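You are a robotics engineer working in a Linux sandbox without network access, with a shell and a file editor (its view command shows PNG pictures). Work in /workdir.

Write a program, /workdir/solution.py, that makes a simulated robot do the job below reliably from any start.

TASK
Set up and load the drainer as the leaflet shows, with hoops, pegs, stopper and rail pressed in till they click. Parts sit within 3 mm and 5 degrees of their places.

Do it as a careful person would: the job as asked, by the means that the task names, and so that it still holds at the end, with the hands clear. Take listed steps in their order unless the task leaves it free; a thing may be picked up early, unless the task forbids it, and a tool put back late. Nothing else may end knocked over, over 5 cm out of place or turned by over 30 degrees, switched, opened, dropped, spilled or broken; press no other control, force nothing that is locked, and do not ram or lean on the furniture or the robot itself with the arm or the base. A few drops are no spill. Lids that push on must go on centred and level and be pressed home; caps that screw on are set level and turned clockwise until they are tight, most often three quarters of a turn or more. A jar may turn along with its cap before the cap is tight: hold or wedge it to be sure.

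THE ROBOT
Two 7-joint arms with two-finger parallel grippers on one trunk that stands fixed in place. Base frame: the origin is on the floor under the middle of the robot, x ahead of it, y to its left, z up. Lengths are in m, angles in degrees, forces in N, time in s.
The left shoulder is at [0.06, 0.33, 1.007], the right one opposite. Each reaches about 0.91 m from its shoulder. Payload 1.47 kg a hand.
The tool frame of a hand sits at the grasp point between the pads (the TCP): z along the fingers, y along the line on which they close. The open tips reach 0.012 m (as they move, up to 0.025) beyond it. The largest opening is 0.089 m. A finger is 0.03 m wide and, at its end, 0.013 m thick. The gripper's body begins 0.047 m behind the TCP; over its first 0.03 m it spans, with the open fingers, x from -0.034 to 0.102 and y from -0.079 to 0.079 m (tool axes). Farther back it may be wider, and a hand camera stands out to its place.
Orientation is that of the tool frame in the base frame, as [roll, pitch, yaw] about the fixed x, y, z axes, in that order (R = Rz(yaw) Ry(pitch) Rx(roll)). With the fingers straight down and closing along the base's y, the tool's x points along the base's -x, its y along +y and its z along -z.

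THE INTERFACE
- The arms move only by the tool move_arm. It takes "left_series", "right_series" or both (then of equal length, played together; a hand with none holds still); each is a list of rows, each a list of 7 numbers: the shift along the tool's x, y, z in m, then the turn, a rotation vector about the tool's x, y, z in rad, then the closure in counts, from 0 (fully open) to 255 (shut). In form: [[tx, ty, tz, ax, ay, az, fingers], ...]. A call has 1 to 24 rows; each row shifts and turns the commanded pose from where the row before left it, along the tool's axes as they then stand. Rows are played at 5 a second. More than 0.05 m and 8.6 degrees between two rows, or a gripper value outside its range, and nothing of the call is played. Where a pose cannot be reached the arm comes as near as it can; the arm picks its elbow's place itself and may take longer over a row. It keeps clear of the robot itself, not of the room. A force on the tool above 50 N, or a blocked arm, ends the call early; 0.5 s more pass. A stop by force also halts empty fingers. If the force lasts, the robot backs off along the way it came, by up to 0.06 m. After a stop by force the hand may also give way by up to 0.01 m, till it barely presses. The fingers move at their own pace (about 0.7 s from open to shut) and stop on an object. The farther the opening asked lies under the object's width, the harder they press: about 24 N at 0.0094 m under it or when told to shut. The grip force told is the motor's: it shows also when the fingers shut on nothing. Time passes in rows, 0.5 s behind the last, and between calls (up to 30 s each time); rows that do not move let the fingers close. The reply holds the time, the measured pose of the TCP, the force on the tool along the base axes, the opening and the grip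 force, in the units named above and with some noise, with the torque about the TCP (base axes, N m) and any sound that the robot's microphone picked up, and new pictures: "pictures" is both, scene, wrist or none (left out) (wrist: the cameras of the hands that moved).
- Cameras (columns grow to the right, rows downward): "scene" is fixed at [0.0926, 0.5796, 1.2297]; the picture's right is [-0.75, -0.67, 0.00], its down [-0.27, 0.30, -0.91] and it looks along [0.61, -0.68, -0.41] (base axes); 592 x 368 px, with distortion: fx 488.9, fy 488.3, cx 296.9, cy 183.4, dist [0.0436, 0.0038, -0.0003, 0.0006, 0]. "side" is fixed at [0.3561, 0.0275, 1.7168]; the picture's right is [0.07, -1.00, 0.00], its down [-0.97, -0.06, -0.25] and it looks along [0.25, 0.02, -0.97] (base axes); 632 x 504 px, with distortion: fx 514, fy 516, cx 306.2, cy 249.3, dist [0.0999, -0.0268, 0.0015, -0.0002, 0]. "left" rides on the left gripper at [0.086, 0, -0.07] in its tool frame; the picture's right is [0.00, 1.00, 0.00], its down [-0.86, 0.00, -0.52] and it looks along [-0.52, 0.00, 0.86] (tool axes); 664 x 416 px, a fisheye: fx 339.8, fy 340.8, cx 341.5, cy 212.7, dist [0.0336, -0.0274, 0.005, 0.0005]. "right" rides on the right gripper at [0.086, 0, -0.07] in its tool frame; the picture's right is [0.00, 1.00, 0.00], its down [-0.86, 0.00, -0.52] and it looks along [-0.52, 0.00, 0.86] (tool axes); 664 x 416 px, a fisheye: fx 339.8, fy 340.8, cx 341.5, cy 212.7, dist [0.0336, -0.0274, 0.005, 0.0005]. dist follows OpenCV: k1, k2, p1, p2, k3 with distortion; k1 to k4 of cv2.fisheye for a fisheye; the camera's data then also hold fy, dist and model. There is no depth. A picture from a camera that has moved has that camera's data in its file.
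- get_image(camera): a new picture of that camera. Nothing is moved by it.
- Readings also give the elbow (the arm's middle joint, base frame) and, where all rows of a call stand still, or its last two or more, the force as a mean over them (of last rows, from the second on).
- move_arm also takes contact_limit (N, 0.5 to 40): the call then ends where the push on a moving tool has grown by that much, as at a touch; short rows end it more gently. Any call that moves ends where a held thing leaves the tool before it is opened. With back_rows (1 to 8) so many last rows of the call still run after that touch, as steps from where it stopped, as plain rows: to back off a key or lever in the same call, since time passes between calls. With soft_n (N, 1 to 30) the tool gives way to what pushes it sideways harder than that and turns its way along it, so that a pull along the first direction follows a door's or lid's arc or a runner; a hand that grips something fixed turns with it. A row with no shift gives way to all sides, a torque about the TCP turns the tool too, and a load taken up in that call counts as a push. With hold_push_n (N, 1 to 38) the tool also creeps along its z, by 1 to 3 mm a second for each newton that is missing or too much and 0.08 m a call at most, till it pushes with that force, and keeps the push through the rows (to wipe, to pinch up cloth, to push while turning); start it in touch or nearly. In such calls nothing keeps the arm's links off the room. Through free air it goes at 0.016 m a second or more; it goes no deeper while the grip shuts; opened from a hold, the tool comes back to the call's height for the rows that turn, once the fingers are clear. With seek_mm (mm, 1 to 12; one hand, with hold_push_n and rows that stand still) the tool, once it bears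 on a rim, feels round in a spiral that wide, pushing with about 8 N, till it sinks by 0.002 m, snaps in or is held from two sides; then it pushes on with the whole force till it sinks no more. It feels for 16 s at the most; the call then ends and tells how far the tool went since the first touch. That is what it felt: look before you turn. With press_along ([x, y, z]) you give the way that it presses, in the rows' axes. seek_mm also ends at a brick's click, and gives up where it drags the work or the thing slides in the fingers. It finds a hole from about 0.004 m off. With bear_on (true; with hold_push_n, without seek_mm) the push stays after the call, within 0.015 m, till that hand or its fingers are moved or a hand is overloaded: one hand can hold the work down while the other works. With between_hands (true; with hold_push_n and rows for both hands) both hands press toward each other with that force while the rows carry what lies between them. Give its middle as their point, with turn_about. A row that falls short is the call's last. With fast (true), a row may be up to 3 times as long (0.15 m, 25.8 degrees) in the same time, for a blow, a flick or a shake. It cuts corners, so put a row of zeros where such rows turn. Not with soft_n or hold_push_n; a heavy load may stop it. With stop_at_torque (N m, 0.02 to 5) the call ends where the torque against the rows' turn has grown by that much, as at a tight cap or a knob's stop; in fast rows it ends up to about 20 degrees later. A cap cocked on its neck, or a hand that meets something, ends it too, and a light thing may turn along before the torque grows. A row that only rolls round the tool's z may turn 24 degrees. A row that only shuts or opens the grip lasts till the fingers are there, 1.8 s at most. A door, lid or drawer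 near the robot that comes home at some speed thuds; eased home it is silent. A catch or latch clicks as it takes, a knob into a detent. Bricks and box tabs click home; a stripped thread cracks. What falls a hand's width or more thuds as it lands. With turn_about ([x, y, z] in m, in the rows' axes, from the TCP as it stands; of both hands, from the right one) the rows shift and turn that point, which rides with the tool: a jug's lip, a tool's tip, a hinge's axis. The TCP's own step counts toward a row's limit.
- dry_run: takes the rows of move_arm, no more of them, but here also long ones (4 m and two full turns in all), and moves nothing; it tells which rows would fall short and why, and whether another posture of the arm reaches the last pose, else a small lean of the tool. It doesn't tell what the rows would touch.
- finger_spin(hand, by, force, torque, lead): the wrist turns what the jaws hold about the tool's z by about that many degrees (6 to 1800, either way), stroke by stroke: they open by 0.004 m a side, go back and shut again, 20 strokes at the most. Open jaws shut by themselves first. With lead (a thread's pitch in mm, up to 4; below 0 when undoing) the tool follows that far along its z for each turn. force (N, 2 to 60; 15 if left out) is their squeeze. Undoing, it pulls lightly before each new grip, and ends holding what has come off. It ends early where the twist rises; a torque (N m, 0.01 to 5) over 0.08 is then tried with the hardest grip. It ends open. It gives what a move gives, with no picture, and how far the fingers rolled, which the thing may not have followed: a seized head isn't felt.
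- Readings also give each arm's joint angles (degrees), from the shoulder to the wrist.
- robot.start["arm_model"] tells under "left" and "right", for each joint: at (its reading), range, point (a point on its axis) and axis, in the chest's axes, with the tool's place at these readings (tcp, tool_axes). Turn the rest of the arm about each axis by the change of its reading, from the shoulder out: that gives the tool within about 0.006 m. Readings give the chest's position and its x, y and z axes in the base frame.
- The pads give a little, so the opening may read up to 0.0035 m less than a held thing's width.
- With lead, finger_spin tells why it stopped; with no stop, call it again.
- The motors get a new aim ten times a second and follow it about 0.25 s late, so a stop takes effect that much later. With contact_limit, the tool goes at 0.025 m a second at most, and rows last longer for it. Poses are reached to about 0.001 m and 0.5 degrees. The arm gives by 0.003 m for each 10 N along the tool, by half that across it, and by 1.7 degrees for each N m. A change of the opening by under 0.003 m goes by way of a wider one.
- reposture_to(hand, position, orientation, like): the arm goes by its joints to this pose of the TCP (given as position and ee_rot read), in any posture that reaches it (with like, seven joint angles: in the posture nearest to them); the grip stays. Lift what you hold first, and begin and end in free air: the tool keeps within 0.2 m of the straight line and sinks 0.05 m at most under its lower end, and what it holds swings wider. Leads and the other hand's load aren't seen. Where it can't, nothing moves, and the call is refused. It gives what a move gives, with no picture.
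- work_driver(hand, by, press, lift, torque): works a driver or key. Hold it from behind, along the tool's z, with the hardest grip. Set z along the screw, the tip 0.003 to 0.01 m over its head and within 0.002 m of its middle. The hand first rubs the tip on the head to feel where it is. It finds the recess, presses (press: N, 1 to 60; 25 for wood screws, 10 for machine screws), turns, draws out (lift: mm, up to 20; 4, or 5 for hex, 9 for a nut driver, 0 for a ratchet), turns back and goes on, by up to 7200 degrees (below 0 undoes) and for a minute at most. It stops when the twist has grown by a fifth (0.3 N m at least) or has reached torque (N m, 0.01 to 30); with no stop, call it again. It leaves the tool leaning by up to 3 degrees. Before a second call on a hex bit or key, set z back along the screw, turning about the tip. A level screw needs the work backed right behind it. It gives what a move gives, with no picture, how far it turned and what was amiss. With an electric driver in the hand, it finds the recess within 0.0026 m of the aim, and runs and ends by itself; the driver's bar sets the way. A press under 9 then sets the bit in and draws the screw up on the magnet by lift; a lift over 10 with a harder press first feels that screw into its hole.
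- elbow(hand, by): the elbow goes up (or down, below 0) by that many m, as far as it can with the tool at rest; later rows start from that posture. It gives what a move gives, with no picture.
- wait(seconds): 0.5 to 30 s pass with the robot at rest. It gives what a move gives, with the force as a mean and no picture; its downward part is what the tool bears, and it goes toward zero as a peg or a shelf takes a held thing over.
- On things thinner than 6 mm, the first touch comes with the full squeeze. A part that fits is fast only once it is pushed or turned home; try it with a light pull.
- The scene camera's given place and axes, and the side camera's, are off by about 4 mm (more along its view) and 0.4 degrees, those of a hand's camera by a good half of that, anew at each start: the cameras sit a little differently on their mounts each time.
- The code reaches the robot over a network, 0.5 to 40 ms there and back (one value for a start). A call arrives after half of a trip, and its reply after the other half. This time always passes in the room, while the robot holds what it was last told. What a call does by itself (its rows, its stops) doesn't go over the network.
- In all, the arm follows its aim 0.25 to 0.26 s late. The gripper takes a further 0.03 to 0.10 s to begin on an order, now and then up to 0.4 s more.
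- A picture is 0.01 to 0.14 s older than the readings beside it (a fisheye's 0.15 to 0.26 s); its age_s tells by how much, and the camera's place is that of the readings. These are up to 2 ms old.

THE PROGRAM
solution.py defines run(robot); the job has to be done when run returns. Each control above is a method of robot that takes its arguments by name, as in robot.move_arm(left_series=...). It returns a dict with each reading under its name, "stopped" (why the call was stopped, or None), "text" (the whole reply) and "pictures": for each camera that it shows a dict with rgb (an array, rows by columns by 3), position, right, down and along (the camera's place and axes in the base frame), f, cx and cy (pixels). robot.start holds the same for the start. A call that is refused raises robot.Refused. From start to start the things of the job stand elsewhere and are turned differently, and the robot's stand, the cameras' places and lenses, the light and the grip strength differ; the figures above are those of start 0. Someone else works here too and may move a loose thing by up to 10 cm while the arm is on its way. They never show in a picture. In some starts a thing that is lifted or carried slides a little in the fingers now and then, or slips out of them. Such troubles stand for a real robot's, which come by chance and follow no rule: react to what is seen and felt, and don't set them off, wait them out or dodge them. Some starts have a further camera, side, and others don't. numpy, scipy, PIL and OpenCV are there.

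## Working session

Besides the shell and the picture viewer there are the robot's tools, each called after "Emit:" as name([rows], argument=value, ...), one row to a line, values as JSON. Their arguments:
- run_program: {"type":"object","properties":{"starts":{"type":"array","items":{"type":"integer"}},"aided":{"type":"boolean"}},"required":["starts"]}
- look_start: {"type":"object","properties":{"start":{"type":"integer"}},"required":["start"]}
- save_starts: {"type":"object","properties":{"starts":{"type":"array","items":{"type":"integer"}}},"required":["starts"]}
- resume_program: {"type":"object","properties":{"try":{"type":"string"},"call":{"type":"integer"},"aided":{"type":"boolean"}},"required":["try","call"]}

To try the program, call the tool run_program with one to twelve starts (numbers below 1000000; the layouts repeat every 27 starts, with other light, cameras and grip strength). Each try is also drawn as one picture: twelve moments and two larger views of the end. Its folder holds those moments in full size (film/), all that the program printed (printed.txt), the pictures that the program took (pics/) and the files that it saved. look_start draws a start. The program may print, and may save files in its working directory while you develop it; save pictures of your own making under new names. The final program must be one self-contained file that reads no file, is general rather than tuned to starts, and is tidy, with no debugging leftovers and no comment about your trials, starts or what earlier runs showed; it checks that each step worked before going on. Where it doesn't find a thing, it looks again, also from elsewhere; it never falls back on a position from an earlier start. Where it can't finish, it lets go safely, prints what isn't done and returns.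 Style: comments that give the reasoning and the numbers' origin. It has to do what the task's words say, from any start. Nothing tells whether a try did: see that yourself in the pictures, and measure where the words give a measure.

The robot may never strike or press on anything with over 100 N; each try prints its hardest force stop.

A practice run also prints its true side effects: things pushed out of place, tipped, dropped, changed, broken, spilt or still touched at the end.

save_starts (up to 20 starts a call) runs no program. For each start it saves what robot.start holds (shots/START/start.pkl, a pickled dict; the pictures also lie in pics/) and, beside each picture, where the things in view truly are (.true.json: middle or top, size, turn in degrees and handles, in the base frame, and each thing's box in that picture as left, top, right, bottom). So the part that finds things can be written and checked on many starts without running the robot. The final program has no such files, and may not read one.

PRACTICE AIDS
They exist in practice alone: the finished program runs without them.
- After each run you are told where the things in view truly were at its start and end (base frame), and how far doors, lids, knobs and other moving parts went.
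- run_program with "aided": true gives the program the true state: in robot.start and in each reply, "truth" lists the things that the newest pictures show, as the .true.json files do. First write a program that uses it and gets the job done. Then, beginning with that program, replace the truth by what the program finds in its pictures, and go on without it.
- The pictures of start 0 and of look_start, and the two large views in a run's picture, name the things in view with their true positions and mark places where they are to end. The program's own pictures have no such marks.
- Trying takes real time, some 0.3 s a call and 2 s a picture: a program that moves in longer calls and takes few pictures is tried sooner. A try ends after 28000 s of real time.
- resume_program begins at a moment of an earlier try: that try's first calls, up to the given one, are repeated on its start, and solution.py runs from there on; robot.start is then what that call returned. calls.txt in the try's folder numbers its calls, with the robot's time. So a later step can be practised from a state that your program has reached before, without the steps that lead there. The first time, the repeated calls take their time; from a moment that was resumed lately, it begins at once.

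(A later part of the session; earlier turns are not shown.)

Emit:
run_program(starts=[9,12,19,22], aided=true)

```text
start 9: the program ran to its end; ended at 1069 s after 496 calls; force stops 0; side effects: none; picture: runs/036_start9/film.png
truly, at the start (base frame, m): drainer base middle [0.701, -0.005, 0.767], turned -90.0 degrees; hooked cutlery cup middle [0.662, -0.301, 0.796], turned 79.0 degrees; cup divider middle [0.58, -0.168, 0.756], turned -156.0 degrees; saucer middle [0.716, 0.191, 0.813], turned -90.0 degrees; saucer middle [0.716, 0.256, 0.813], turned -90.0 degrees; amber tea glass middle [0.571, 0.185, 0.788], turned -90.0 degrees; amber tea glass middle [0.571, 0.275, 0.788], turned -90.0 degrees; saucer hoop middle [0.561, 0.105, 0.791], turned -90.0 degrees; saucer hoop middle [0.561, 0.06, 0.791], turned -90.0 degrees; saucer hoop middle [0.561, 0.015, 0.791], turned -90.0 degrees; orange peg middle [0.561, -0.035, 0.781], turned -90.0 degrees; orange peg middle [0.561, -0.08, 0.781], turned -90.0 degrees; black drain stopper middle [0.531, -0.07, 0.764], turned -174.0 degrees; steel rail middle [0.711, -0.19, 0.812], turned -90.0 degrees; brown parts board middle [0.656, -0.005, 0.778], turned -90.0 degrees; yellow dish cloth middle [0.746, -0.464, 0.762]
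truly, at the end (base frame, m): drainer base middle [0.702, -0.005, 0.767], turned -90.0 degrees; hooked cutlery cup middle [0.715, -0.1, 0.831], turned -90.0 degrees; cup divider middle [0.715, -0.094, 0.841], turned 89.0 degrees; saucer middle [0.716, 0.191, 0.813], turned -90.0 degrees; saucer middle [0.716, 0.256, 0.813], turned -90.0 degrees; amber tea glass middle [0.571, 0.185, 0.788], turned -90.0 degrees; amber tea glass middle [0.571, 0.275, 0.788], turned -90.0 degrees; saucer hoop middle [0.702, 0.045, 0.799], turned -90.0 degrees; saucer hoop middle [0.702, 0.075, 0.799], turned -90.0 degrees; saucer hoop middle [0.701, 0.105, 0.799], turned -90.0 degrees; orange peg middle [0.667, -0.013, 0.789], turned -90.0 degrees; orange peg middle [0.737, -0.012, 0.789], turned -60.0 degrees; black drain stopper middle [0.65, -0.08, 0.772], turned -174.0 degrees; steel rail middle [0.717, -0.122, 0.82], turned -90.0 degrees; red checked tea towel middle [0.69, 0.488, 0.759]; yellow dish cloth middle [0.746, -0.464, 0.762]
divider: the divider has unclicked a part
divider: a part has come unclicked
rail: the rail will not click where it stands
rail: the divider was not where it had been
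rail: the rail has shifted
cup: a part has come unclicked
rail: the rail will not click where it stands
rail: the rail has shifted
divider: no grip on the divider is within reach
divider: no grip on the divider is within reach
divider: no grip on the divider is within reach
divider: no grip on the divider is within reach
divider: no grip on the divider is within reach
divider: no grip on the divider is within reach
Not done: divider, saucer, saucer, glass, glass

start 12: the program ran to its end; ended at 1101 s after 509 calls; force stops 0; side effects: drainer hoop2 is still touched; picture: runs/036_start12/film.png
truly, at the start (base frame, m): drainer base middle [0.701, -0.005, 0.767], turned -90.0 degrees; hooked cutlery cup middle [0.635, -0.267, 0.796], turned 113.0 degrees; cup divider middle [0.553, -0.192, 0.756], turned -79.0 degrees; saucer middle [0.716, 0.191, 0.813], turned -90.0 degrees; saucer middle [0.716, 0.256, 0.813], turned -90.0 degrees; amber tea glass middle [0.571, 0.185, 0.788], turned -90.0 degrees; amber tea glass middle [0.571, 0.275, 0.788], turned -90.0 degrees; saucer hoop middle [0.561, 0.105, 0.791], turned -90.0 degrees; saucer hoop middle [0.561, 0.06, 0.791], turned -90.0 degrees; saucer hoop middle [0.561, 0.015, 0.791], turned -90.0 degrees; orange peg middle [0.561, -0.035, 0.781], turned -90.0 degrees; orange peg middle [0.561, -0.08, 0.781], turned -90.0 degrees; black drain stopper middle [0.527, -0.063, 0.764], turned 148.0 degrees; steel rail middle [0.711, -0.19, 0.812], turned -90.0 degrees; yellow dish cloth middle [0.746, -0.464, 0.762]; bamboo linen crate middle [0.75, -0.49, 0.765], turned -90.0 degrees
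truly, at the end (base frame, m): drainer base middle [0.7, -0.006, 0.767], turned -89.0 degrees; hooked cutlery cup middle [0.716, -0.102, 0.831], turned -89.0 degrees; cup divider middle [0.716, -0.095, 0.841], turned 92.0 degrees; saucer middle [0.716, 0.191, 0.813], turned -19.0 degrees; saucer middle [0.716, 0.256, 0.813], turned -90.0 degrees; amber tea glass middle [0.571, 0.185, 0.788], turned -90.0 degrees; amber tea glass middle [0.571, 0.275, 0.788], turned -90.0 degrees; saucer hoop middle [0.699, 0.044, 0.799], turned -89.0 degrees; saucer hoop middle [0.699, 0.074, 0.799], turned -89.0 degrees; saucer hoop middle [0.698, 0.104, 0.811], turned -90.0 degrees; orange peg middle [0.665, -0.014, 0.789], turned -89.0 degrees; orange peg middle [0.735, -0.014, 0.789], turned -60.0 degrees; black drain stopper middle [0.649, -0.082, 0.772], turned 148.0 degrees; steel rail middle [0.716, -0.123, 0.82], turned -89.0 degrees; brown parts board middle [0.656, -0.005, 0.778], turned -90.0 degrees; drainer leaflet middle [0.899, -0.005, 0.873], turned -90.0 degrees
divider: the divider has unclicked a part
divider: the divider has unclicked a part
saucer: a part has come unclicked
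hoop: the hoop has shifted
saucer: a part has come unclicked

start 19: the program ran to its end; ended at 915 s after 406 calls; force stops 0; side effects: none; picture: runs/036_start19/film.png
truly, at the start (base frame, m): drainer base middle [0.701, -0.005, 0.767], turned -90.0 degrees; hooked cutlery cup middle [0.688, -0.271, 0.796], turned 81.0 degrees; cup divider middle [0.557, -0.303, 0.756], turned -64.0 degrees; saucer middle [0.716, 0.191, 0.813], turned -90.0 degrees; saucer middle [0.716, 0.256, 0.813], turned -90.0 degrees; amber tea glass middle [0.571, 0.185, 0.788], turned -90.0 degrees; amber tea glass middle [0.571, 0.275, 0.788], turned -90.0 degrees; saucer hoop middle [0.561, 0.105, 0.791], turned -90.0 degrees; saucer hoop middle [0.561, 0.06, 0.791], turned -90.0 degrees; saucer hoop middle [0.561, 0.015, 0.791], turned -90.0 degrees; orange peg middle [0.561, -0.035, 0.781], turned -90.0 degrees; orange peg middle [0.561, -0.08, 0.781], turned -90.0 degrees; black drain stopper middle [0.533, -0.223, 0.764], turned 122.0 degrees; steel rail middle [0.711, -0.19, 0.812], turned -90.0 degrees; brown parts board middle [0.656, -0.005, 0.778], turned -90.0 degrees
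truly, at the end (base frame, m): drainer base middle [0.699, -0.007, 0.767], turned -91.0 degrees; hooked cutlery cup middle [0.712, -0.103, 0.831], turned -91.0 degrees; cup divider middle [0.712, -0.096, 0.841], turned 89.0 degrees; saucer middle [0.716, 0.191, 0.813], turned -90.0 degrees; saucer middle [0.716, 0.256, 0.813], turned -90.0 degrees; amber tea glass middle [0.571, 0.185, 0.788], turned -90.0 degrees; amber tea glass middle [0.571, 0.275, 0.788], turned -90.0 degrees; saucer hoop middle [0.699, 0.043, 0.799], turned -91.0 degrees; saucer hoop middle [0.7, 0.073, 0.799], turned -91.0 degrees; saucer hoop middle [0.7, 0.103, 0.799], turned -91.0 degrees; orange peg middle [0.663, -0.015, 0.789], turned -90.0 degrees; orange peg middle [0.733, -0.015, 0.789], turned -61.0 degrees; black drain stopper middle [0.646, -0.081, 0.772], turned 119.0 degrees; steel rail middle [0.712, -0.124, 0.82], turned -91.0 degrees; red checked tea towel middle [0.69, 0.488, 0.759]; yellow dish cloth middle [0.746, -0.464, 0.762]
stopper: the stopper will not go into its place
divider: a part has come unclicked
rail: the rail will not click where it stands
rail: the divider was not where it had been
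rail: the rail has shifted
divider: no grip on the divider is within reach
divider: no grip on the divider is within reach
divider: no grip on the divider is within reach
divider: no grip on the divider is within reach
divider: no grip on the divider is within reach
divider: no grip on the divider is within reach
divider: no grip on the divider is within reach
Not done: divider, saucer, saucer, glass, glass

start 22: the program ran to its end; ended at 1116 s after 446 calls; force stops 0; side effects: none; picture: runs/036_start22/film.png
truly, at the start (base frame, m): drainer base middle [0.701, -0.005, 0.767], turned -90.0 degrees; hooked cutlery cup middle [0.685, -0.281, 0.796], turned 163.0 degrees; cup divider middle [0.542, -0.179, 0.756], turned -146.0 degrees; saucer middle [0.716, 0.191, 0.813], turned -90.0 degrees; saucer middle [0.716, 0.256, 0.813], turned -90.0 degrees; amber tea glass middle [0.571, 0.185, 0.788], turned -90.0 degrees; amber tea glass middle [0.571, 0.275, 0.788], turned -90.0 degrees; saucer hoop middle [0.561, 0.105, 0.791], turned -90.0 degrees; saucer hoop middle [0.561, 0.06, 0.791], turned -90.0 degrees; saucer hoop middle [0.561, 0.015, 0.791], turned -90.0 degrees; orange peg middle [0.561, -0.035, 0.781], turned -90.0 degrees; orange peg middle [0.561, -0.08, 0.781], turned -90.0 degrees; black drain stopper middle [0.621, -0.251, 0.764], turned 178.0 degrees; steel rail middle [0.711, -0.19, 0.812], turned -90.0 degrees; brown parts board middle [0.656, -0.005, 0.778], turned -90.0 degrees
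truly, at the end (base frame, m): drainer base middle [0.701, -0.004, 0.767], turned -90.0 degrees; hooked cutlery cup middle [0.658, -0.245, 0.796], turned -120.0 degrees; cup divider middle [0.661, -0.239, 0.805], turned 60.0 degrees; saucer middle [0.716, 0.191, 0.813], turned -90.0 degrees; saucer middle [0.716, 0.256, 0.813], turned -90.0 degrees; amber tea glass middle [0.571, 0.186, 0.788], turned -90.0 degrees; amber tea glass middle [0.571, 0.276, 0.788], turned -90.0 degrees; saucer hoop middle [0.701, 0.046, 0.799], turned -91.0 degrees; saucer hoop middle [0.701, 0.076, 0.799], turned -90.0 degrees; saucer hoop middle [0.701, 0.106, 0.799], turned -90.0 degrees; orange peg middle [0.666, -0.012, 0.789], turned -90.0 degrees; orange peg middle [0.736, -0.012, 0.789], turned -59.0 degrees; black drain stopper middle [0.649, -0.079, 0.772], turned -152.0 degrees; steel rail middle [0.716, -0.073, 0.796], turned -90.0 degrees; red checked tea towel middle [0.69, 0.488, 0.759]; yellow dish cloth middle [0.746, -0.464, 0.762]
divider: the divider has unclicked a part
divider: the hand met something on its way to the divider
divider: the hand met something on its way to the divider
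divider: a part has come unclicked
rail: the rail will not click where it stands
rail: the divider was not where it had been
rail: the rail was not where it had been
```

```bash
cd /workdir; for s in 9 12 19 22; do echo "=== $s"; grep -n "== step\|pop\|>>\|sink\|aim div\|aim cup\|== rev" runs/036_start$s/log.txt | cut -c1-150 | awk '/step 7/{f=1} f' | head -60; done
```

```text
=== 9
268:== step 7 cup call 173 t363
296:   aim cup True [ 0.   0.8 15.8]
298:   sink cup  [0.4 1.1 1. ]
307:== step 8 divider call 197 t412
337:   aim divider True [ 0.4  0.5 80.6]
338:  #218 t456 l n1 c2 p[692.5 -90.7 966.5]  F[0 0 1] w28.0 TOUCH1 heard: pop
340:   sink divider  [ 0.4  0.3 75.6]
343:>> divider: the divider has unclicked a part
344:== step 6 rail call 220 t458
361:== step 6 rail call 234 t484
390:== review
404:== step 8 divider call 268 t547
435:   aim divider True [-0.1  0.1 79.6]
436:  #290 t587 l n1 c2 p[693.7 -90.5 961.7] e[ 0.3  0.5 -0.2] F[0 1 0] w28.1  heard: pop
438:   sink divider  [-0.7  0.9 67.4]
440:   sink divider  [-0.2  1.1 20.6]
444:>> divider: a part has come unclicked
445:== step 6 rail call 294 t593
474:>> rail: the rail will not click where it stands
475:== step 6 rail call 319 t642
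501:>> rail: the divider was not where it had been
502:== step 6 rail call 337 t708
533:== step 6 rail call 360 t779
540:>> rail: the rail has shifted
541:== step 6 rail call 364 t789
571:== step 7 cup call 382 t819
595:   aim cup True [-0.1 -0.5 16.4]
597:   sink cup  [-0.1 -0.2  0.7]
598:  #400 t855 r n2  p[ 714.9 -100.5  875.7] e[-0.1 -0.   0.3] F[0 1 0] w64.2  heard: pop
602:>> cup: a part has come unclicked
603:== step 6 rail call 402 t857
633:>> rail: the rail will not click where it stands
634:== step 6 rail call 428 t899
664:== step 6 rail call 450 t950
673:>> rail: the rail has shifted
674:== step 6 rail call 455 t963
704:== step 7 cup call 473 t993
729:   aim cup True [ 0.4 -0.3 15.8]
731:   sink cup  [ 0.4 -0.1  1.3]
740:== step 8 divider call 494 t1031
742:>> divider: no grip on the divider is within reach
743:== step 8 divider call 494 t1031
745:>> divider: no grip on the divider is within reach
746:== step 8 divider call 494 t1031
748:>> divider: no grip on the divider is within reach
749:== step 8 divider call 494 t1031
751:>> divider: no grip on the divider is within reach
752:== step 8 divider call 494 t1031
754:>> divider: no grip on the divider is within reach
755:== step 8 divider call 494 t1031
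757:>> divider: no grip on the divider is within reach
760:>> Not done: divider, saucer, saucer, glass, glass
=== 12
279:== step 7 cup call 184 t417
307:   aim cup True [ 0.   0.4 15.8]
309:   sink cup  [ 0.2 -0.5  1.6]
318:== step 8 divider call 208 t464
356:   aim divider True [ 0.3  0.4 80.1]
357:  #235 t531 l n1 c2 p[694.3 -96.9 970.3]  F[0 0 0] w28.0 TOUCH1 heard: pop
359:   sink divider  [ 0.2 -0.  75.4]
362:>> divider: the divider has unclicked a part
363:== step 6 rail call 237 t533
379:== step 6 rail call 250 t562
395:== review
409:== step 8 divider call 271 t609
442:   aim divider True [-0.3  0.1 80.8]
443:  #295 t659 l n1 c2 p[693.3 -92.2 970.2]  F[0 0 0] w28.1 TOUCH1 heard: pop
445:   sink divider  [-0.9  0.2 74.4]
448:>> divider: the divider has unclicked a part
449:== step 6 rail call 297 t660
463:== step 6 rail call 308 t684
478:== review
492:== step 8 divider call 328 t730
525:   aim divider True [ 0.2  0.2 80.2]
527:   sink divider  [-0.4 -0.1 66.3]
529:   sink divider  [-1.   0.2 20.1]
540:== step 9 saucer call 356 t786
561:  #371 t815 l n24 c2 p[684.6  82.1 916.3] e[ 0.2 -0.3  0.5] F[ 0  0 -1] w5.1  heard: pop
568:>> saucer: a part has come unclicked
569:== step 0 hoop call 375 t822
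589:  #389 t853 l n2  p[686.4  86.9 896. ] e[ 0.2 -0.4 -0.3] F[ 0  0 -1] w5.4  heard: pop
606:== step 0 hoop call 402 t875
613:>> hoop: the hoop has shifted
614:== step 0 hoop call 406 t887
662:== step 1 hoop call 436 t952
696:== step 9 saucer call 458 t993
715:  #471 t1019 l n24 c2 p[684.8  82.5 917.5] e[0.9 0.5 0.5] F[ 1  0 -1] w4.9  heard: pop
722:>> saucer: a part has come unclicked
723:== step 0 hoop call 475 t1026
745:  #491 t1063 l n3  p[684.1  86.4 905.1] e[ 0.7 -0.8 -0.3] F[-1  1 -1] w5.7  heard: pop
757:== step 0 hoop call 499 t1081
=== 19
375:== step 7 cup call 242 t517
402:   aim cup True [ 0.3  0.5 15.4]
404:   sink cup  [0.3 0.4 1.1]
413:== step 8 divider call 265 t566
440:   aim divider True [ 0.1 -0.2 80.2]
442:   sink divider  [-0.1  0.1 65.6]
443:  #284 t610 r n2 c2 p[689.9 -94.5 910.9] e[ 0.1 -0.  -0.2] F[ 0  1 -1] w28.2  heard: pop
445:   sink divider  [-0.1  0.1 21.1]
449:>> divider: a part has come unclicked
450:== step 6 rail call 287 t613
482:>> rail: the rail will not click where it stands
483:== step 6 rail call 315 t663
509:>> rail: the divider was not where it had been
510:== step 6 rail call 333 t728
540:== step 6 rail call 355 t794
547:>> rail: the rail has shifted
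548:== step 6 rail call 359 t803
578:== step 7 cup call 377 t834
609:   aim cup True [ 0.1  0.4 16.2]
611:   sink cup  [0.5 0.5 1.3]
620:== step 8 divider call 404 t877
622:>> divider: no grip on the divider is within reach
623:== step 8 divider call 404 t877
625:>> divider: no grip on the divider is within reach
626:== step 8 divider call 404 t877
628:>> divider: no grip on the divider is within reach
629:== step 8 divider call 404 t877
631:>> divider: no grip on the divider is within reach
632:== step 8 divider call 404 t877
634:>> divider: no grip on the divider is within reach
635:== step 8 divider call 404 t877
637:>> divider: no grip on the divider is within reach
638:== step 8 divider call 404 t877
640:>> divider: no grip on the divider is within reach
643:>> Not done: divider, saucer, saucer, glass, glass
=== 22
283:== step 7 cup call 188 t419
308:   aim cup True [-0.1  0.4 16.6]
310:   sink cup  [0.7 0.5 0. ]
319:== step 8 divider call 209 t463
346:   aim divider True [ 0.4 -0.5 79.5]
347:  #227 t504 l n1 c2 p[693.9 -91.4 973. ]  F[0 0 0] w28.1 TOUCH1 heard: pop
349:   sink divider  [ 0.5 -0.4 76.3]
352:>> divider: the divider has unclicked a part
353:== step 6 rail call 229 t506
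365:== step 6 rail call 238 t528
382:== review
402:== step 8 divider call 264 t590
411:>> divider: the hand met something on its way to the divider
412:== step 8 divider call 270 t604
439:== step 8 divider call 291 t674
449:>> divider: the hand met something on its way to the divider
450:== step 8 divider call 298 t691
473:== step 8 divider call 315 t749
504:   aim divider True [-0.8  0.3 80.3]
506:   sink divider  [-0.3 -0.1 66.4]
507:  #338 t793 l n2 c2 p[689.3 -91.7 911.1] e[-0.1  0.7 -1. ] F[0 0 0] w27.9  heard: pop
509:   sink divider  [-0.9 -0.3 19.4]
513:>> divider: a part has come unclicked
514:== step 6 rail call 341 t797
547:>> rail: the rail will not click where it stands
548:== step 6 rail call 370 t848
597:>> rail: the divider was not where it had been
598:== step 6 rail call 409 t992
631:== step 6 rail call 433 t1055
647:>> rail: the rail was not where it had been
648:== step 6 rail call 445 t1086
```

```bash
cd /workdir && sed -n 307,343p runs/036_start9/log.txt | cut -c1-210; echo ...; sed -n 420,475p runs/036_start9/log.txt | cut -c1-210
```

```text
== step 8 divider call 197 t412
   fetch divider left cost 2.4 w27+12 z[ 0.2  -0.41 -0.89] x[ 0.35 -0.82  0.46]
  #198 t420 r n24  p[ 474.6 -360.8 1030.4] e[ 0.7 -0.  -0.6] F[0 0 0] w63.9  
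  #199 t422 r n7  p[ 420.4 -420.2 1050. ] e[ 0.4 -0.2  0. ] F[ 0 -1  0] w63.9  
  #200 t427 l n24  p[ 554.7 -113.1  850.4] e[-0.2 -0.6 -0.2] F[0 0 0] w20.7  
  #201 t428 l n1  p[ 555.  -112.8  850.5] e[ 0.1 -0.3 -0.1] F[0 1 0] w20.7  
  #202 t429 l n2  p[ 554.9 -112.8  850.5] e[-0.  -0.3 -0.1] F[ 0  1 -1] w38.9  
  #203 t430 l n1  p[ 554.9 -112.8  850.5] e[-0.  -0.3 -0.1] F[0 0 0] w38.9  
      fit divider match 0.88 tint 0.87 n[26] moved [ 0.2 -0.2 -0.5] 0.4deg err[ 0.4 -0.1 -0.1] tilt 86.8/87 cpu 0.1
  #204 t433 l n10 c3.0 p[ 555.7 -112.5  806. ] e[0.8 0.5 0.6] F[1 0 0] w38.9  
  #205 t434 l n5 c3.0 p[ 559.3 -121.1  786.9] e[0.2 0.4 0.3] F[1 1 1] w38.9  
  #206 t435 l n1 c3.0 p[ 560.3 -123.2  783.3] e[ 0.4 -0.1  0.2] F[-1  1  0] w38.9  
  #207 t436 l n2  p[ 560.  -123.1  783.2] e[0.1 0.  0.1] F[0 1 0] w28.0  
  #208 t437 l n3  p[ 559.5 -123.1  794.8] e[-0.4  0.  -0.3] F[ 0  0 -1] w28.0  
  #209 t442 l n24  p[ 645.7 -101.  1015.3] e[-0.4 -0.7  0.5] F[ 0 -1 -1] w28.0  
  #210 t445 l n10  p[691.8 -88.6 991.4] e[-0.4 -0.4  1. ] F[0 0 0] w28.0  
  #211 t449 r n14  p[ 717.  -265.7 1029.8] e[0.8 2.2 0.5] F[0 2 0] w63.9  
   watch [ 0.05 -0.28  0.11] cpu 0.7
  #212 t450 l n1  p[692.  -88.  990.9] e[-0.2  0.2  0.5] F[0 0 0] w28.0  
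      fit divider match 0.67 tint 0.45 n[37, 19] moved [-0.8  0.  -0.8] 1.6deg err[ 0.  -0.1 -1.5] tilt 2.7/2 cpu 0.8
      fit base match 0.79 tint 0.06 n[64] moved [-0.5  0.4  0. ] 0.0deg err[-0.5  0.3  0.4] tilt 0.0/0 cpu 0.3
      fit rail match 0.82 tint 0.47 n[2, 49] moved [ 0.   0.1 -0.6] 0.3deg err[ 0.  -0.  -0.2] tilt 0.2/0 cpu 0.1
   locate rail True 0.0 mm 0.0 deg
      fit cup match 0.76 tint 0.36 n[19, 37] moved [ 1.5  1.6 -0.7] 0.1deg err[-0.4  0.9 -0.3] tilt 1.6/2 cpu 0.1
   locate cup True 1.8 mm 1.6 deg
  #213 t452 l n3 c3.0 p[692.5 -90.3 978. ] e[-0.   0.2  0. ] F[0 0 0] w28.0  
  #214 t453 l n2 c3.0 p[691.9 -90.6 973.2] e[-0.6  0.1  0.2] F[0 0 0] w28.0  
  #215 t454 l n1 c3.0 p[693.  -90.1 971. ] e[0.5 0.6 0. ] F[-1  1  0] w28.0  
  #216 t455 l n1 c3.0 p[692.  -90.7 971.4] e[-0.5 -0.   0.4] F[1 0 0] w28.0  
  #217 t455 l n1 c3.0 p[692.7 -90.6 971.5] e[0.2 0.1 0.5] F[ 0 -1 -1] w28.0  
   aim divider True [ 0.4  0.5 80.6]
  #218 t456 l n1 c2 p[692.5 -90.7 966.5]  F[0 0 1] w28.0 TOUCH1 heard: pop
   suspects [('rail', array([ 716., -122.,  820.]))]
   sink divider  [ 0.4  0.3 75.6]
  #219 t457 l n1  p[693.  -90.9 990.7] e[ 0.5 -0.2 -0.2] F[-1  0  0] w28.0  
  #220 t458 l n1  p[692.5 -88.3 991.3] e[ 0.5 -0.3  0.4] F[ 0  1 -1] w28.0  
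>> divider: the divider has unclicked a part
...
  #281 t579 l n1  p[694.5 -86.5 994.3] e[ 0.6  0.8 -0.2] F[1 0 0] w28.1  
      fit divider match 0.65 tint 0.51 n[32, 19] moved [ 0.3 -0.  -0.2] 0.4deg err[ 0.3 -0.2 -0.2] tilt 3.0/2 cpu 0.7
      fit base match 0.80 tint 0.05 n[18, 64] moved [0.3 0.2 0.1] 0.0deg err[ 0.4 -0.   0.4] tilt 0.0/0 cpu 0.3
      fit rail match 0.81 tint 0.00 n[4, 48] moved [ 0.4 -0.  -0.7] 0.2deg err[ 0.4 -0.2 -0.3] tilt 0.1/0 cpu 0.1
   locate rail True 0.0 mm 0.0 deg
      fit cup match 0.75 tint 0.32 n[47, 37] moved [ 1.2  1.4 -0.9] 0.3deg err[-0.7  0.7 -0.5] tilt 1.7/2 cpu 0.1
   locate cup True 1.6 mm 1.7 deg
  #282 t581 l n3 c3.0 p[693.8 -89.7 981.3] e[ 0.5  0.8 -0.1] F[0 0 0] w28.1  
  #283 t582 l n1 c3.0 p[693.9 -90.2 976. ] e[ 0.6  0.5 -0.4] F[0 0 0] w28.1  
  #284 t583 l n1 c3.0 p[693.8 -90.  974.4] e[ 0.5  0.7 -0. ] F[-1  0  0] w28.1  
  #285 t584 l n1 c3.0 p[693.7 -90.2 974.6] e[0.4 0.5 0.2] F[0 0 0] w28.1  
  #286 t584 l n1 c3.0 p[692.7 -90.9 974.4] e[-0.6 -0.2 -0. ] F[0 0 0] w28.1  
  #287 t585 l n1 c3.0 p[692.7 -90.9 974.4] e[-0.6 -0.2 -0. ] F[-1  0  1] w28.1  
  #288 t586 l n1 c3.0 p[694.  -91.3 974.2] e[ 0.7 -0.6 -0.2] F[0 0 0] w28.1  
  #289 t586 l n1 c3.0 p[693.6 -90.3 974. ] e[ 0.3  0.4 -0.4] F[1 0 0] w28.1  
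   aim divider True [-0.1  0.1 79.6]
  #290 t587 l n1 c2 p[693.7 -90.5 961.7] e[ 0.3  0.5 -0.2] F[0 1 0] w28.1  heard: pop
   suspects [('rail', array([ 716., -122.,  820.]))]
   sink divider  [-0.7  0.9 67.4]
  #291 t590 l n2 c2 p[694.  -92.3 914.9] e[0.5 0.1 0.4] F[0 0 0] w28.1  
   sink divider  [-0.2  1.1 20.6]
  #292 t591 l n2  p[693.8 -92.2 915. ] e[0.3 0.2 0.5] F[-1  0  0] w34.9  
  #293 t593 l n5  p[676.  -91.3 976.8] e[-0.1  0.4 -0.8] F[ 2  0 -1] w34.9  
  #294 t593 l n1  p[676.1 -91.3 977. ] e[ 0.   0.4 -0.6] F[0 0 0] w34.9  
>> divider: a part has come unclicked
== step 6 rail call 294 t593
  #295 t599 l n24  p[ 449.8  359.2 1041.7] e[-0.9  0.6  0.5] F[ 0 -1  1] w34.9  
  #296 t600 l n5  p[ 420.7  420.7 1051.2] e[0.7 0.7 1.2] F[ 0 -1  0] w34.9  
  #297 t604 r n15  p[ 716.3 -183.1  862.7] e[ 0.3  0.3 -0.8] F[ 0  0 -1] w0.0  
  #298 t605 r n1  p[ 716.2 -183.2  862.7] e[ 0.2  0.2 -0.8] F[0 0 0] w0.0  
      fit base match 0.72 tint 0.00 n[63] moved [-1.1  1.9  0.1] 0.3deg err[-1.   1.7  0.5] tilt 0.0/0 cpu 0.2
  #299 t608 r n15 c3.0 p[ 715.5 -146.7  802.8] e[-0.2 -0.4  0.1] F[0 0 0] w0.0  
  #300 t611 r n13 c18 p[ 716.4 -144.2  795.4]  F[-1  0  1] w0.0 TOUCH10 
  #301 t612 r n3  p[ 715.4 -147.9  803.5] e[-1.   0.5 -1. ] F[0 0 1] w0.0  
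  #302 t613 r n1 c3.0 p[ 714.5 -146.1  801.2] e[-1.2  0.2 -1.5] F[0 1 0] w0.0  
  #303 t614 r n1 c3.0 p[ 715.8 -145.8  802.7] e[ 0.1  0.5 -0. ] F[1 0 0] w0.0  
  #304 t614 r n1 c3.0 p[ 716.1 -146.5  802.1] e[ 0.4 -0.2 -0.6] F[-1  0 -1] w0.0  
  #305 t617 r n13 c18 p[ 716.1 -144.   795.4]  F[-1  0  1] w0.0 TOUCH10 
  #306 t618 r n3  p[ 716.  -147.7  803.2] e[-0.1  0.5 -1.3] F[0 0 0] w0.0  
  #307 t618 r n1 c3.0 p[ 714.8 -145.4  801. ] e[-0.9  0.9 -1.7] F[0 0 0] w0.0  
  #308 t619 r n1 c3.0 p[ 715.3 -146.8  802.2] e[-0.4 -0.5 -0.5] F[-1  0  0] w0.0  
  #309 t622 r n13 c18 p[ 716.8 -144.7  795.2]  F[ 0 -1  2] w0.0 TOUCH10 
  #310 t623 r n3  p[ 716.2 -148.   803.5] e[-0.7  0.9 -0.8] F[0 0 0] w0.0  
  #311 t624 r n1 c3.0 p[ 714.9 -144.8  802.4] e[-0.8  1.5 -0.3] F[1 0 0] w0.0  
  #312 t624 r n1 c3.0 p[ 715.2 -145.8  802.4] e[-0.5  0.5 -0.3] F[-1  0  0] w0.0  
  #313 t627 r n13 c18 p[ 715.4 -143.4  795.6]  F[ 0 -2  1] w0.0 TOUCH9 
  #314 t628 r n3  p[ 714.7 -146.9  803.9] e[-0.7  0.7 -0.8] F[0 0 0] w0.0  
  #315 t629 r n4  p[ 715.3 -181.6  862.7] e[-0.5 -0.2 -0.9] F[-1  0 -1] w0.0  
  #316 t633 r n5  p[ 715.2 -181.4  861.7] e[-0.1  0.2 -1. ] F[0 0 0] w0.0  
  #317 t634 r n1  p[ 715.2 -181.4  861.8] e[-0.1  0.2 -0.9] F[-1  0  0] w0.0  
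  #318 t641 r n21  p[712.5 -58.3 967.2] e[-0.1 -0.2 -1.1] F[ 0  0 -1] w0.0  
  #319 t642 r n1  p[712.5 -58.4 967.3] e[-0.1 -0.3 -1. ] F[-1  0  0] w0.0  
      fit rail match 0.72 tint 0.65 n[67, 12] moved [0.8 4.7 0.2] 6.4deg err[-0.6 -1.5 -0.3] tilt 6.4/8 cpu 0.9
   locate rail False 4.8 mm 6.4 deg
>> rail: the rail will not click where it stands
== step 6 rail call 319 t642
```

```bash
cd /workdir && for s in 12 19 22; do echo == $s; grep -n -B9 -A3 "aim divider" runs/036_start$s/log.txt | grep "fit \|aim \|sink\|locate" | cut -c1-210; done; grep -h "fetch divider" runs/036*/log.txt
```

```text
== 12
347-      fit rail match 0.77 tint 0.00 n[8, 41, 67, 33] moved [ 0.5 -0.1 -0.6] 0.2deg err[ 0.1 -0.6  0.1] tilt 0.2/0 cpu 1.5
348-   locate rail True 0.0 mm 0.0 deg
349-      fit cup match 0.80 tint 0.30 n[28, 37] moved [ 0.   0.5 -0.1] 1.4deg err[ 0.5  0.4 -0.4] tilt 0.2/1 cpu 0.1
350-   locate cup True 0.6 mm 0.2 deg
356:   aim divider True [ 0.3  0.4 80.1]
359-   sink divider  [ 0.2 -0.  75.4]
433-   locate cup True 0.4 mm 1.3 deg
442:   aim divider True [-0.3  0.1 80.8]
445-   sink divider  [-0.9  0.2 74.4]
516-   locate cup True 0.8 mm 1.4 deg
525:   aim divider True [ 0.2  0.2 80.2]
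527-   sink divider  [-0.4 -0.1 66.3]
== 19
431-      fit divider match 0.71 tint 0.16 n[18, 20] moved [ 0.3 -0.  -0.3] 0.0deg err[ 0.7 -0.5  0.2] tilt 2.2/2 cpu 0.7
432-      fit base match 0.77 tint 0.39 n[109, 50] moved [-0.2  0.7 -0. ] 0.3deg err[0.6 0.5 0.9] tilt 0.0/0 cpu 0.4
433-      fit rail match 0.60 tint 0.05 n[14, 7] moved [-0.  -0.1  0.1] 0.2deg err[ 0.5 -0.5  1. ] tilt 0.2/0 cpu 0.6
434-   locate rail True 0.0 mm 0.0 deg
435-      fit cup match 0.69 tint 0.64 n[35, 28] moved [ 0.2  0.6 -1. ] 0.7deg err[ 0.  -0.3 -0.1] tilt 2.2/2 cpu 0.2
436-   locate cup True 1.1 mm 2.2 deg
440:   aim divider True [ 0.1 -0.2 80.2]
442-   sink divider  [-0.1  0.1 65.6]
== 22
337-      fit divider match 0.72 tint 0.26 n[35, 19] moved [ 3.  -0.  -0.5] 5.0deg err[ 0.4 -0.2 -0.3] tilt 5.0/4 cpu 0.8
338-      fit base match 0.75 tint 0.22 n[17, 61] moved [ 0.5 -0.1  0.1] 0.5deg err[ 0.8 -0.   0.3] tilt 0.0/0 cpu 0.3
339-      fit rail match 0.77 tint 0.00 n[6, 47] moved [-0.1 -0.3 -0.7] 0.2deg err[ 0.2 -0.2 -0.5] tilt 0.1/0 cpu 0.6
340-   locate rail True 0.0 mm 0.0 deg
341-      fit cup match 0.70 tint 0.35 n[54, 37] moved [ 0.3  1.  -0.5] 0.1deg err[-0.4  0.5 -0.2] tilt 1.5/2 cpu 0.1
342-   locate cup True 0.6 mm 1.5 deg
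346:   aim divider True [ 0.4 -0.5 79.5]
349-   sink divider  [ 0.5 -0.4 76.3]
495-   locate cup True 0.6 mm 1.1 deg
504:   aim divider True [-0.8  0.3 80.3]
506-   sink divider  [-0.3 -0.1 66.4]
   fetch divider left cost 2.1 w27+12 z[ 0.67  0.13 -0.73] x[-0.72 -0.14 -0.68]
   fetch divider left cost 2.8 w27+12 z[ 0.67 -0.   -0.74] x[-0.74 -0.   -0.67]
   fetch divider left cost 2.9 w27+12 z[ 0.67 -0.   -0.74] x[-0.74  0.   -0.67]
   fetch divider right cost 2.0 w27+12 z[ 0.42  0.22 -0.88] x[-0.8  -0.38 -0.47]
   fetch divider left cost 2.2 w27+12 z[ 0.7  -0.14 -0.7 ] x[-0.71 -0.11 -0.69]
   fetch divider left cost 2.5 w27+12 z[ 0.37 -0.56 -0.74] x[ 0.4  -0.62  0.67]
   fetch divider left cost 2.3 w27+12 z[ 0.34 -0.58 -0.74] x[ 0.37 -0.64  0.67]
   fetch divider right cost 6.7 w37+12 z[-0.  0. -1.] x[-0.5   0.86  0.  ]
   fetch divider right cost 2.8 w27+12 z[ 0.02 -0.03 -1.  ] x[-0.5   0.87 -0.03]
   fetch divider right cost 6.8 w37+12 z[-0.  0. -1.] x[-0.49  0.87  0.  ]
   fetch divider left cost 2.4 w27+12 z[ 0.39 -0.23 -0.89] x[ 0.77 -0.44  0.46]
   fetch divider left cost 2.3 w27+12 z[ 0.7  -0.13 -0.7 ] x[-0.71 -0.11 -0.69]
   fetch divider left cost 2.4 w27+12 z[ 0.2  -0.41 -0.89] x[ 0.35 -0.82  0.46]
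   fetch divider left cost 2.3 w27+12 z[ 0.34 -0.58 -0.74] x[ 0.37 -0.64  0.67]
   fetch divider left cost 2.2 w27+12 z[ 0.71 -0.12 -0.7 ] x[-0.71 -0.12 -0.7 ]
```

```bash
cd /workdir; ls; wc -l src/*; ls tries 2>/dev/null | tail -10
```

```text
ba.py
camlib.py
dbg.py
dev.py
e1.py
e2.py
e3.py
e4.py
e5.py
e6.py
e7.py
e8.py
e9.py
ed.py
kin.py
lib0.py
meas.py
mk.py
mont.py
mounts.pkl
p1.py
p2.py
p3.py
p4.py
p5.py
p6.py
p7.py
pics
rep.py
runs
shots
sim.py
simall.txt
solution.py
src
src_bak_ctx
src_bak_ctx2
start0
t1.py
t10.py
t11.py
t12.py
t13.py
t14.py
t15.py
t16.py
t17.py
t18.py
t19.py
t2.py
t20.py
t21.py
t22.py
t23.py
t24.py
t25.py
t26.py
t27.py
t28.py
t29.py
t3.py
t30.py
t31.py
t32.py
t33.py
t34.py
t4.py
t5.py
t6.py
t7.py
t8.py
t9.py
v
x1.py
x2.py
x3.py
x4.py
x5.py
x6.py
   254 src/1_geometry.py
   228 src/2_models.py
   291 src/3_vision.py
   212 src/4_arm.py
   328 src/5_moves.py
   663 src/6_job.py
  1976 total
```

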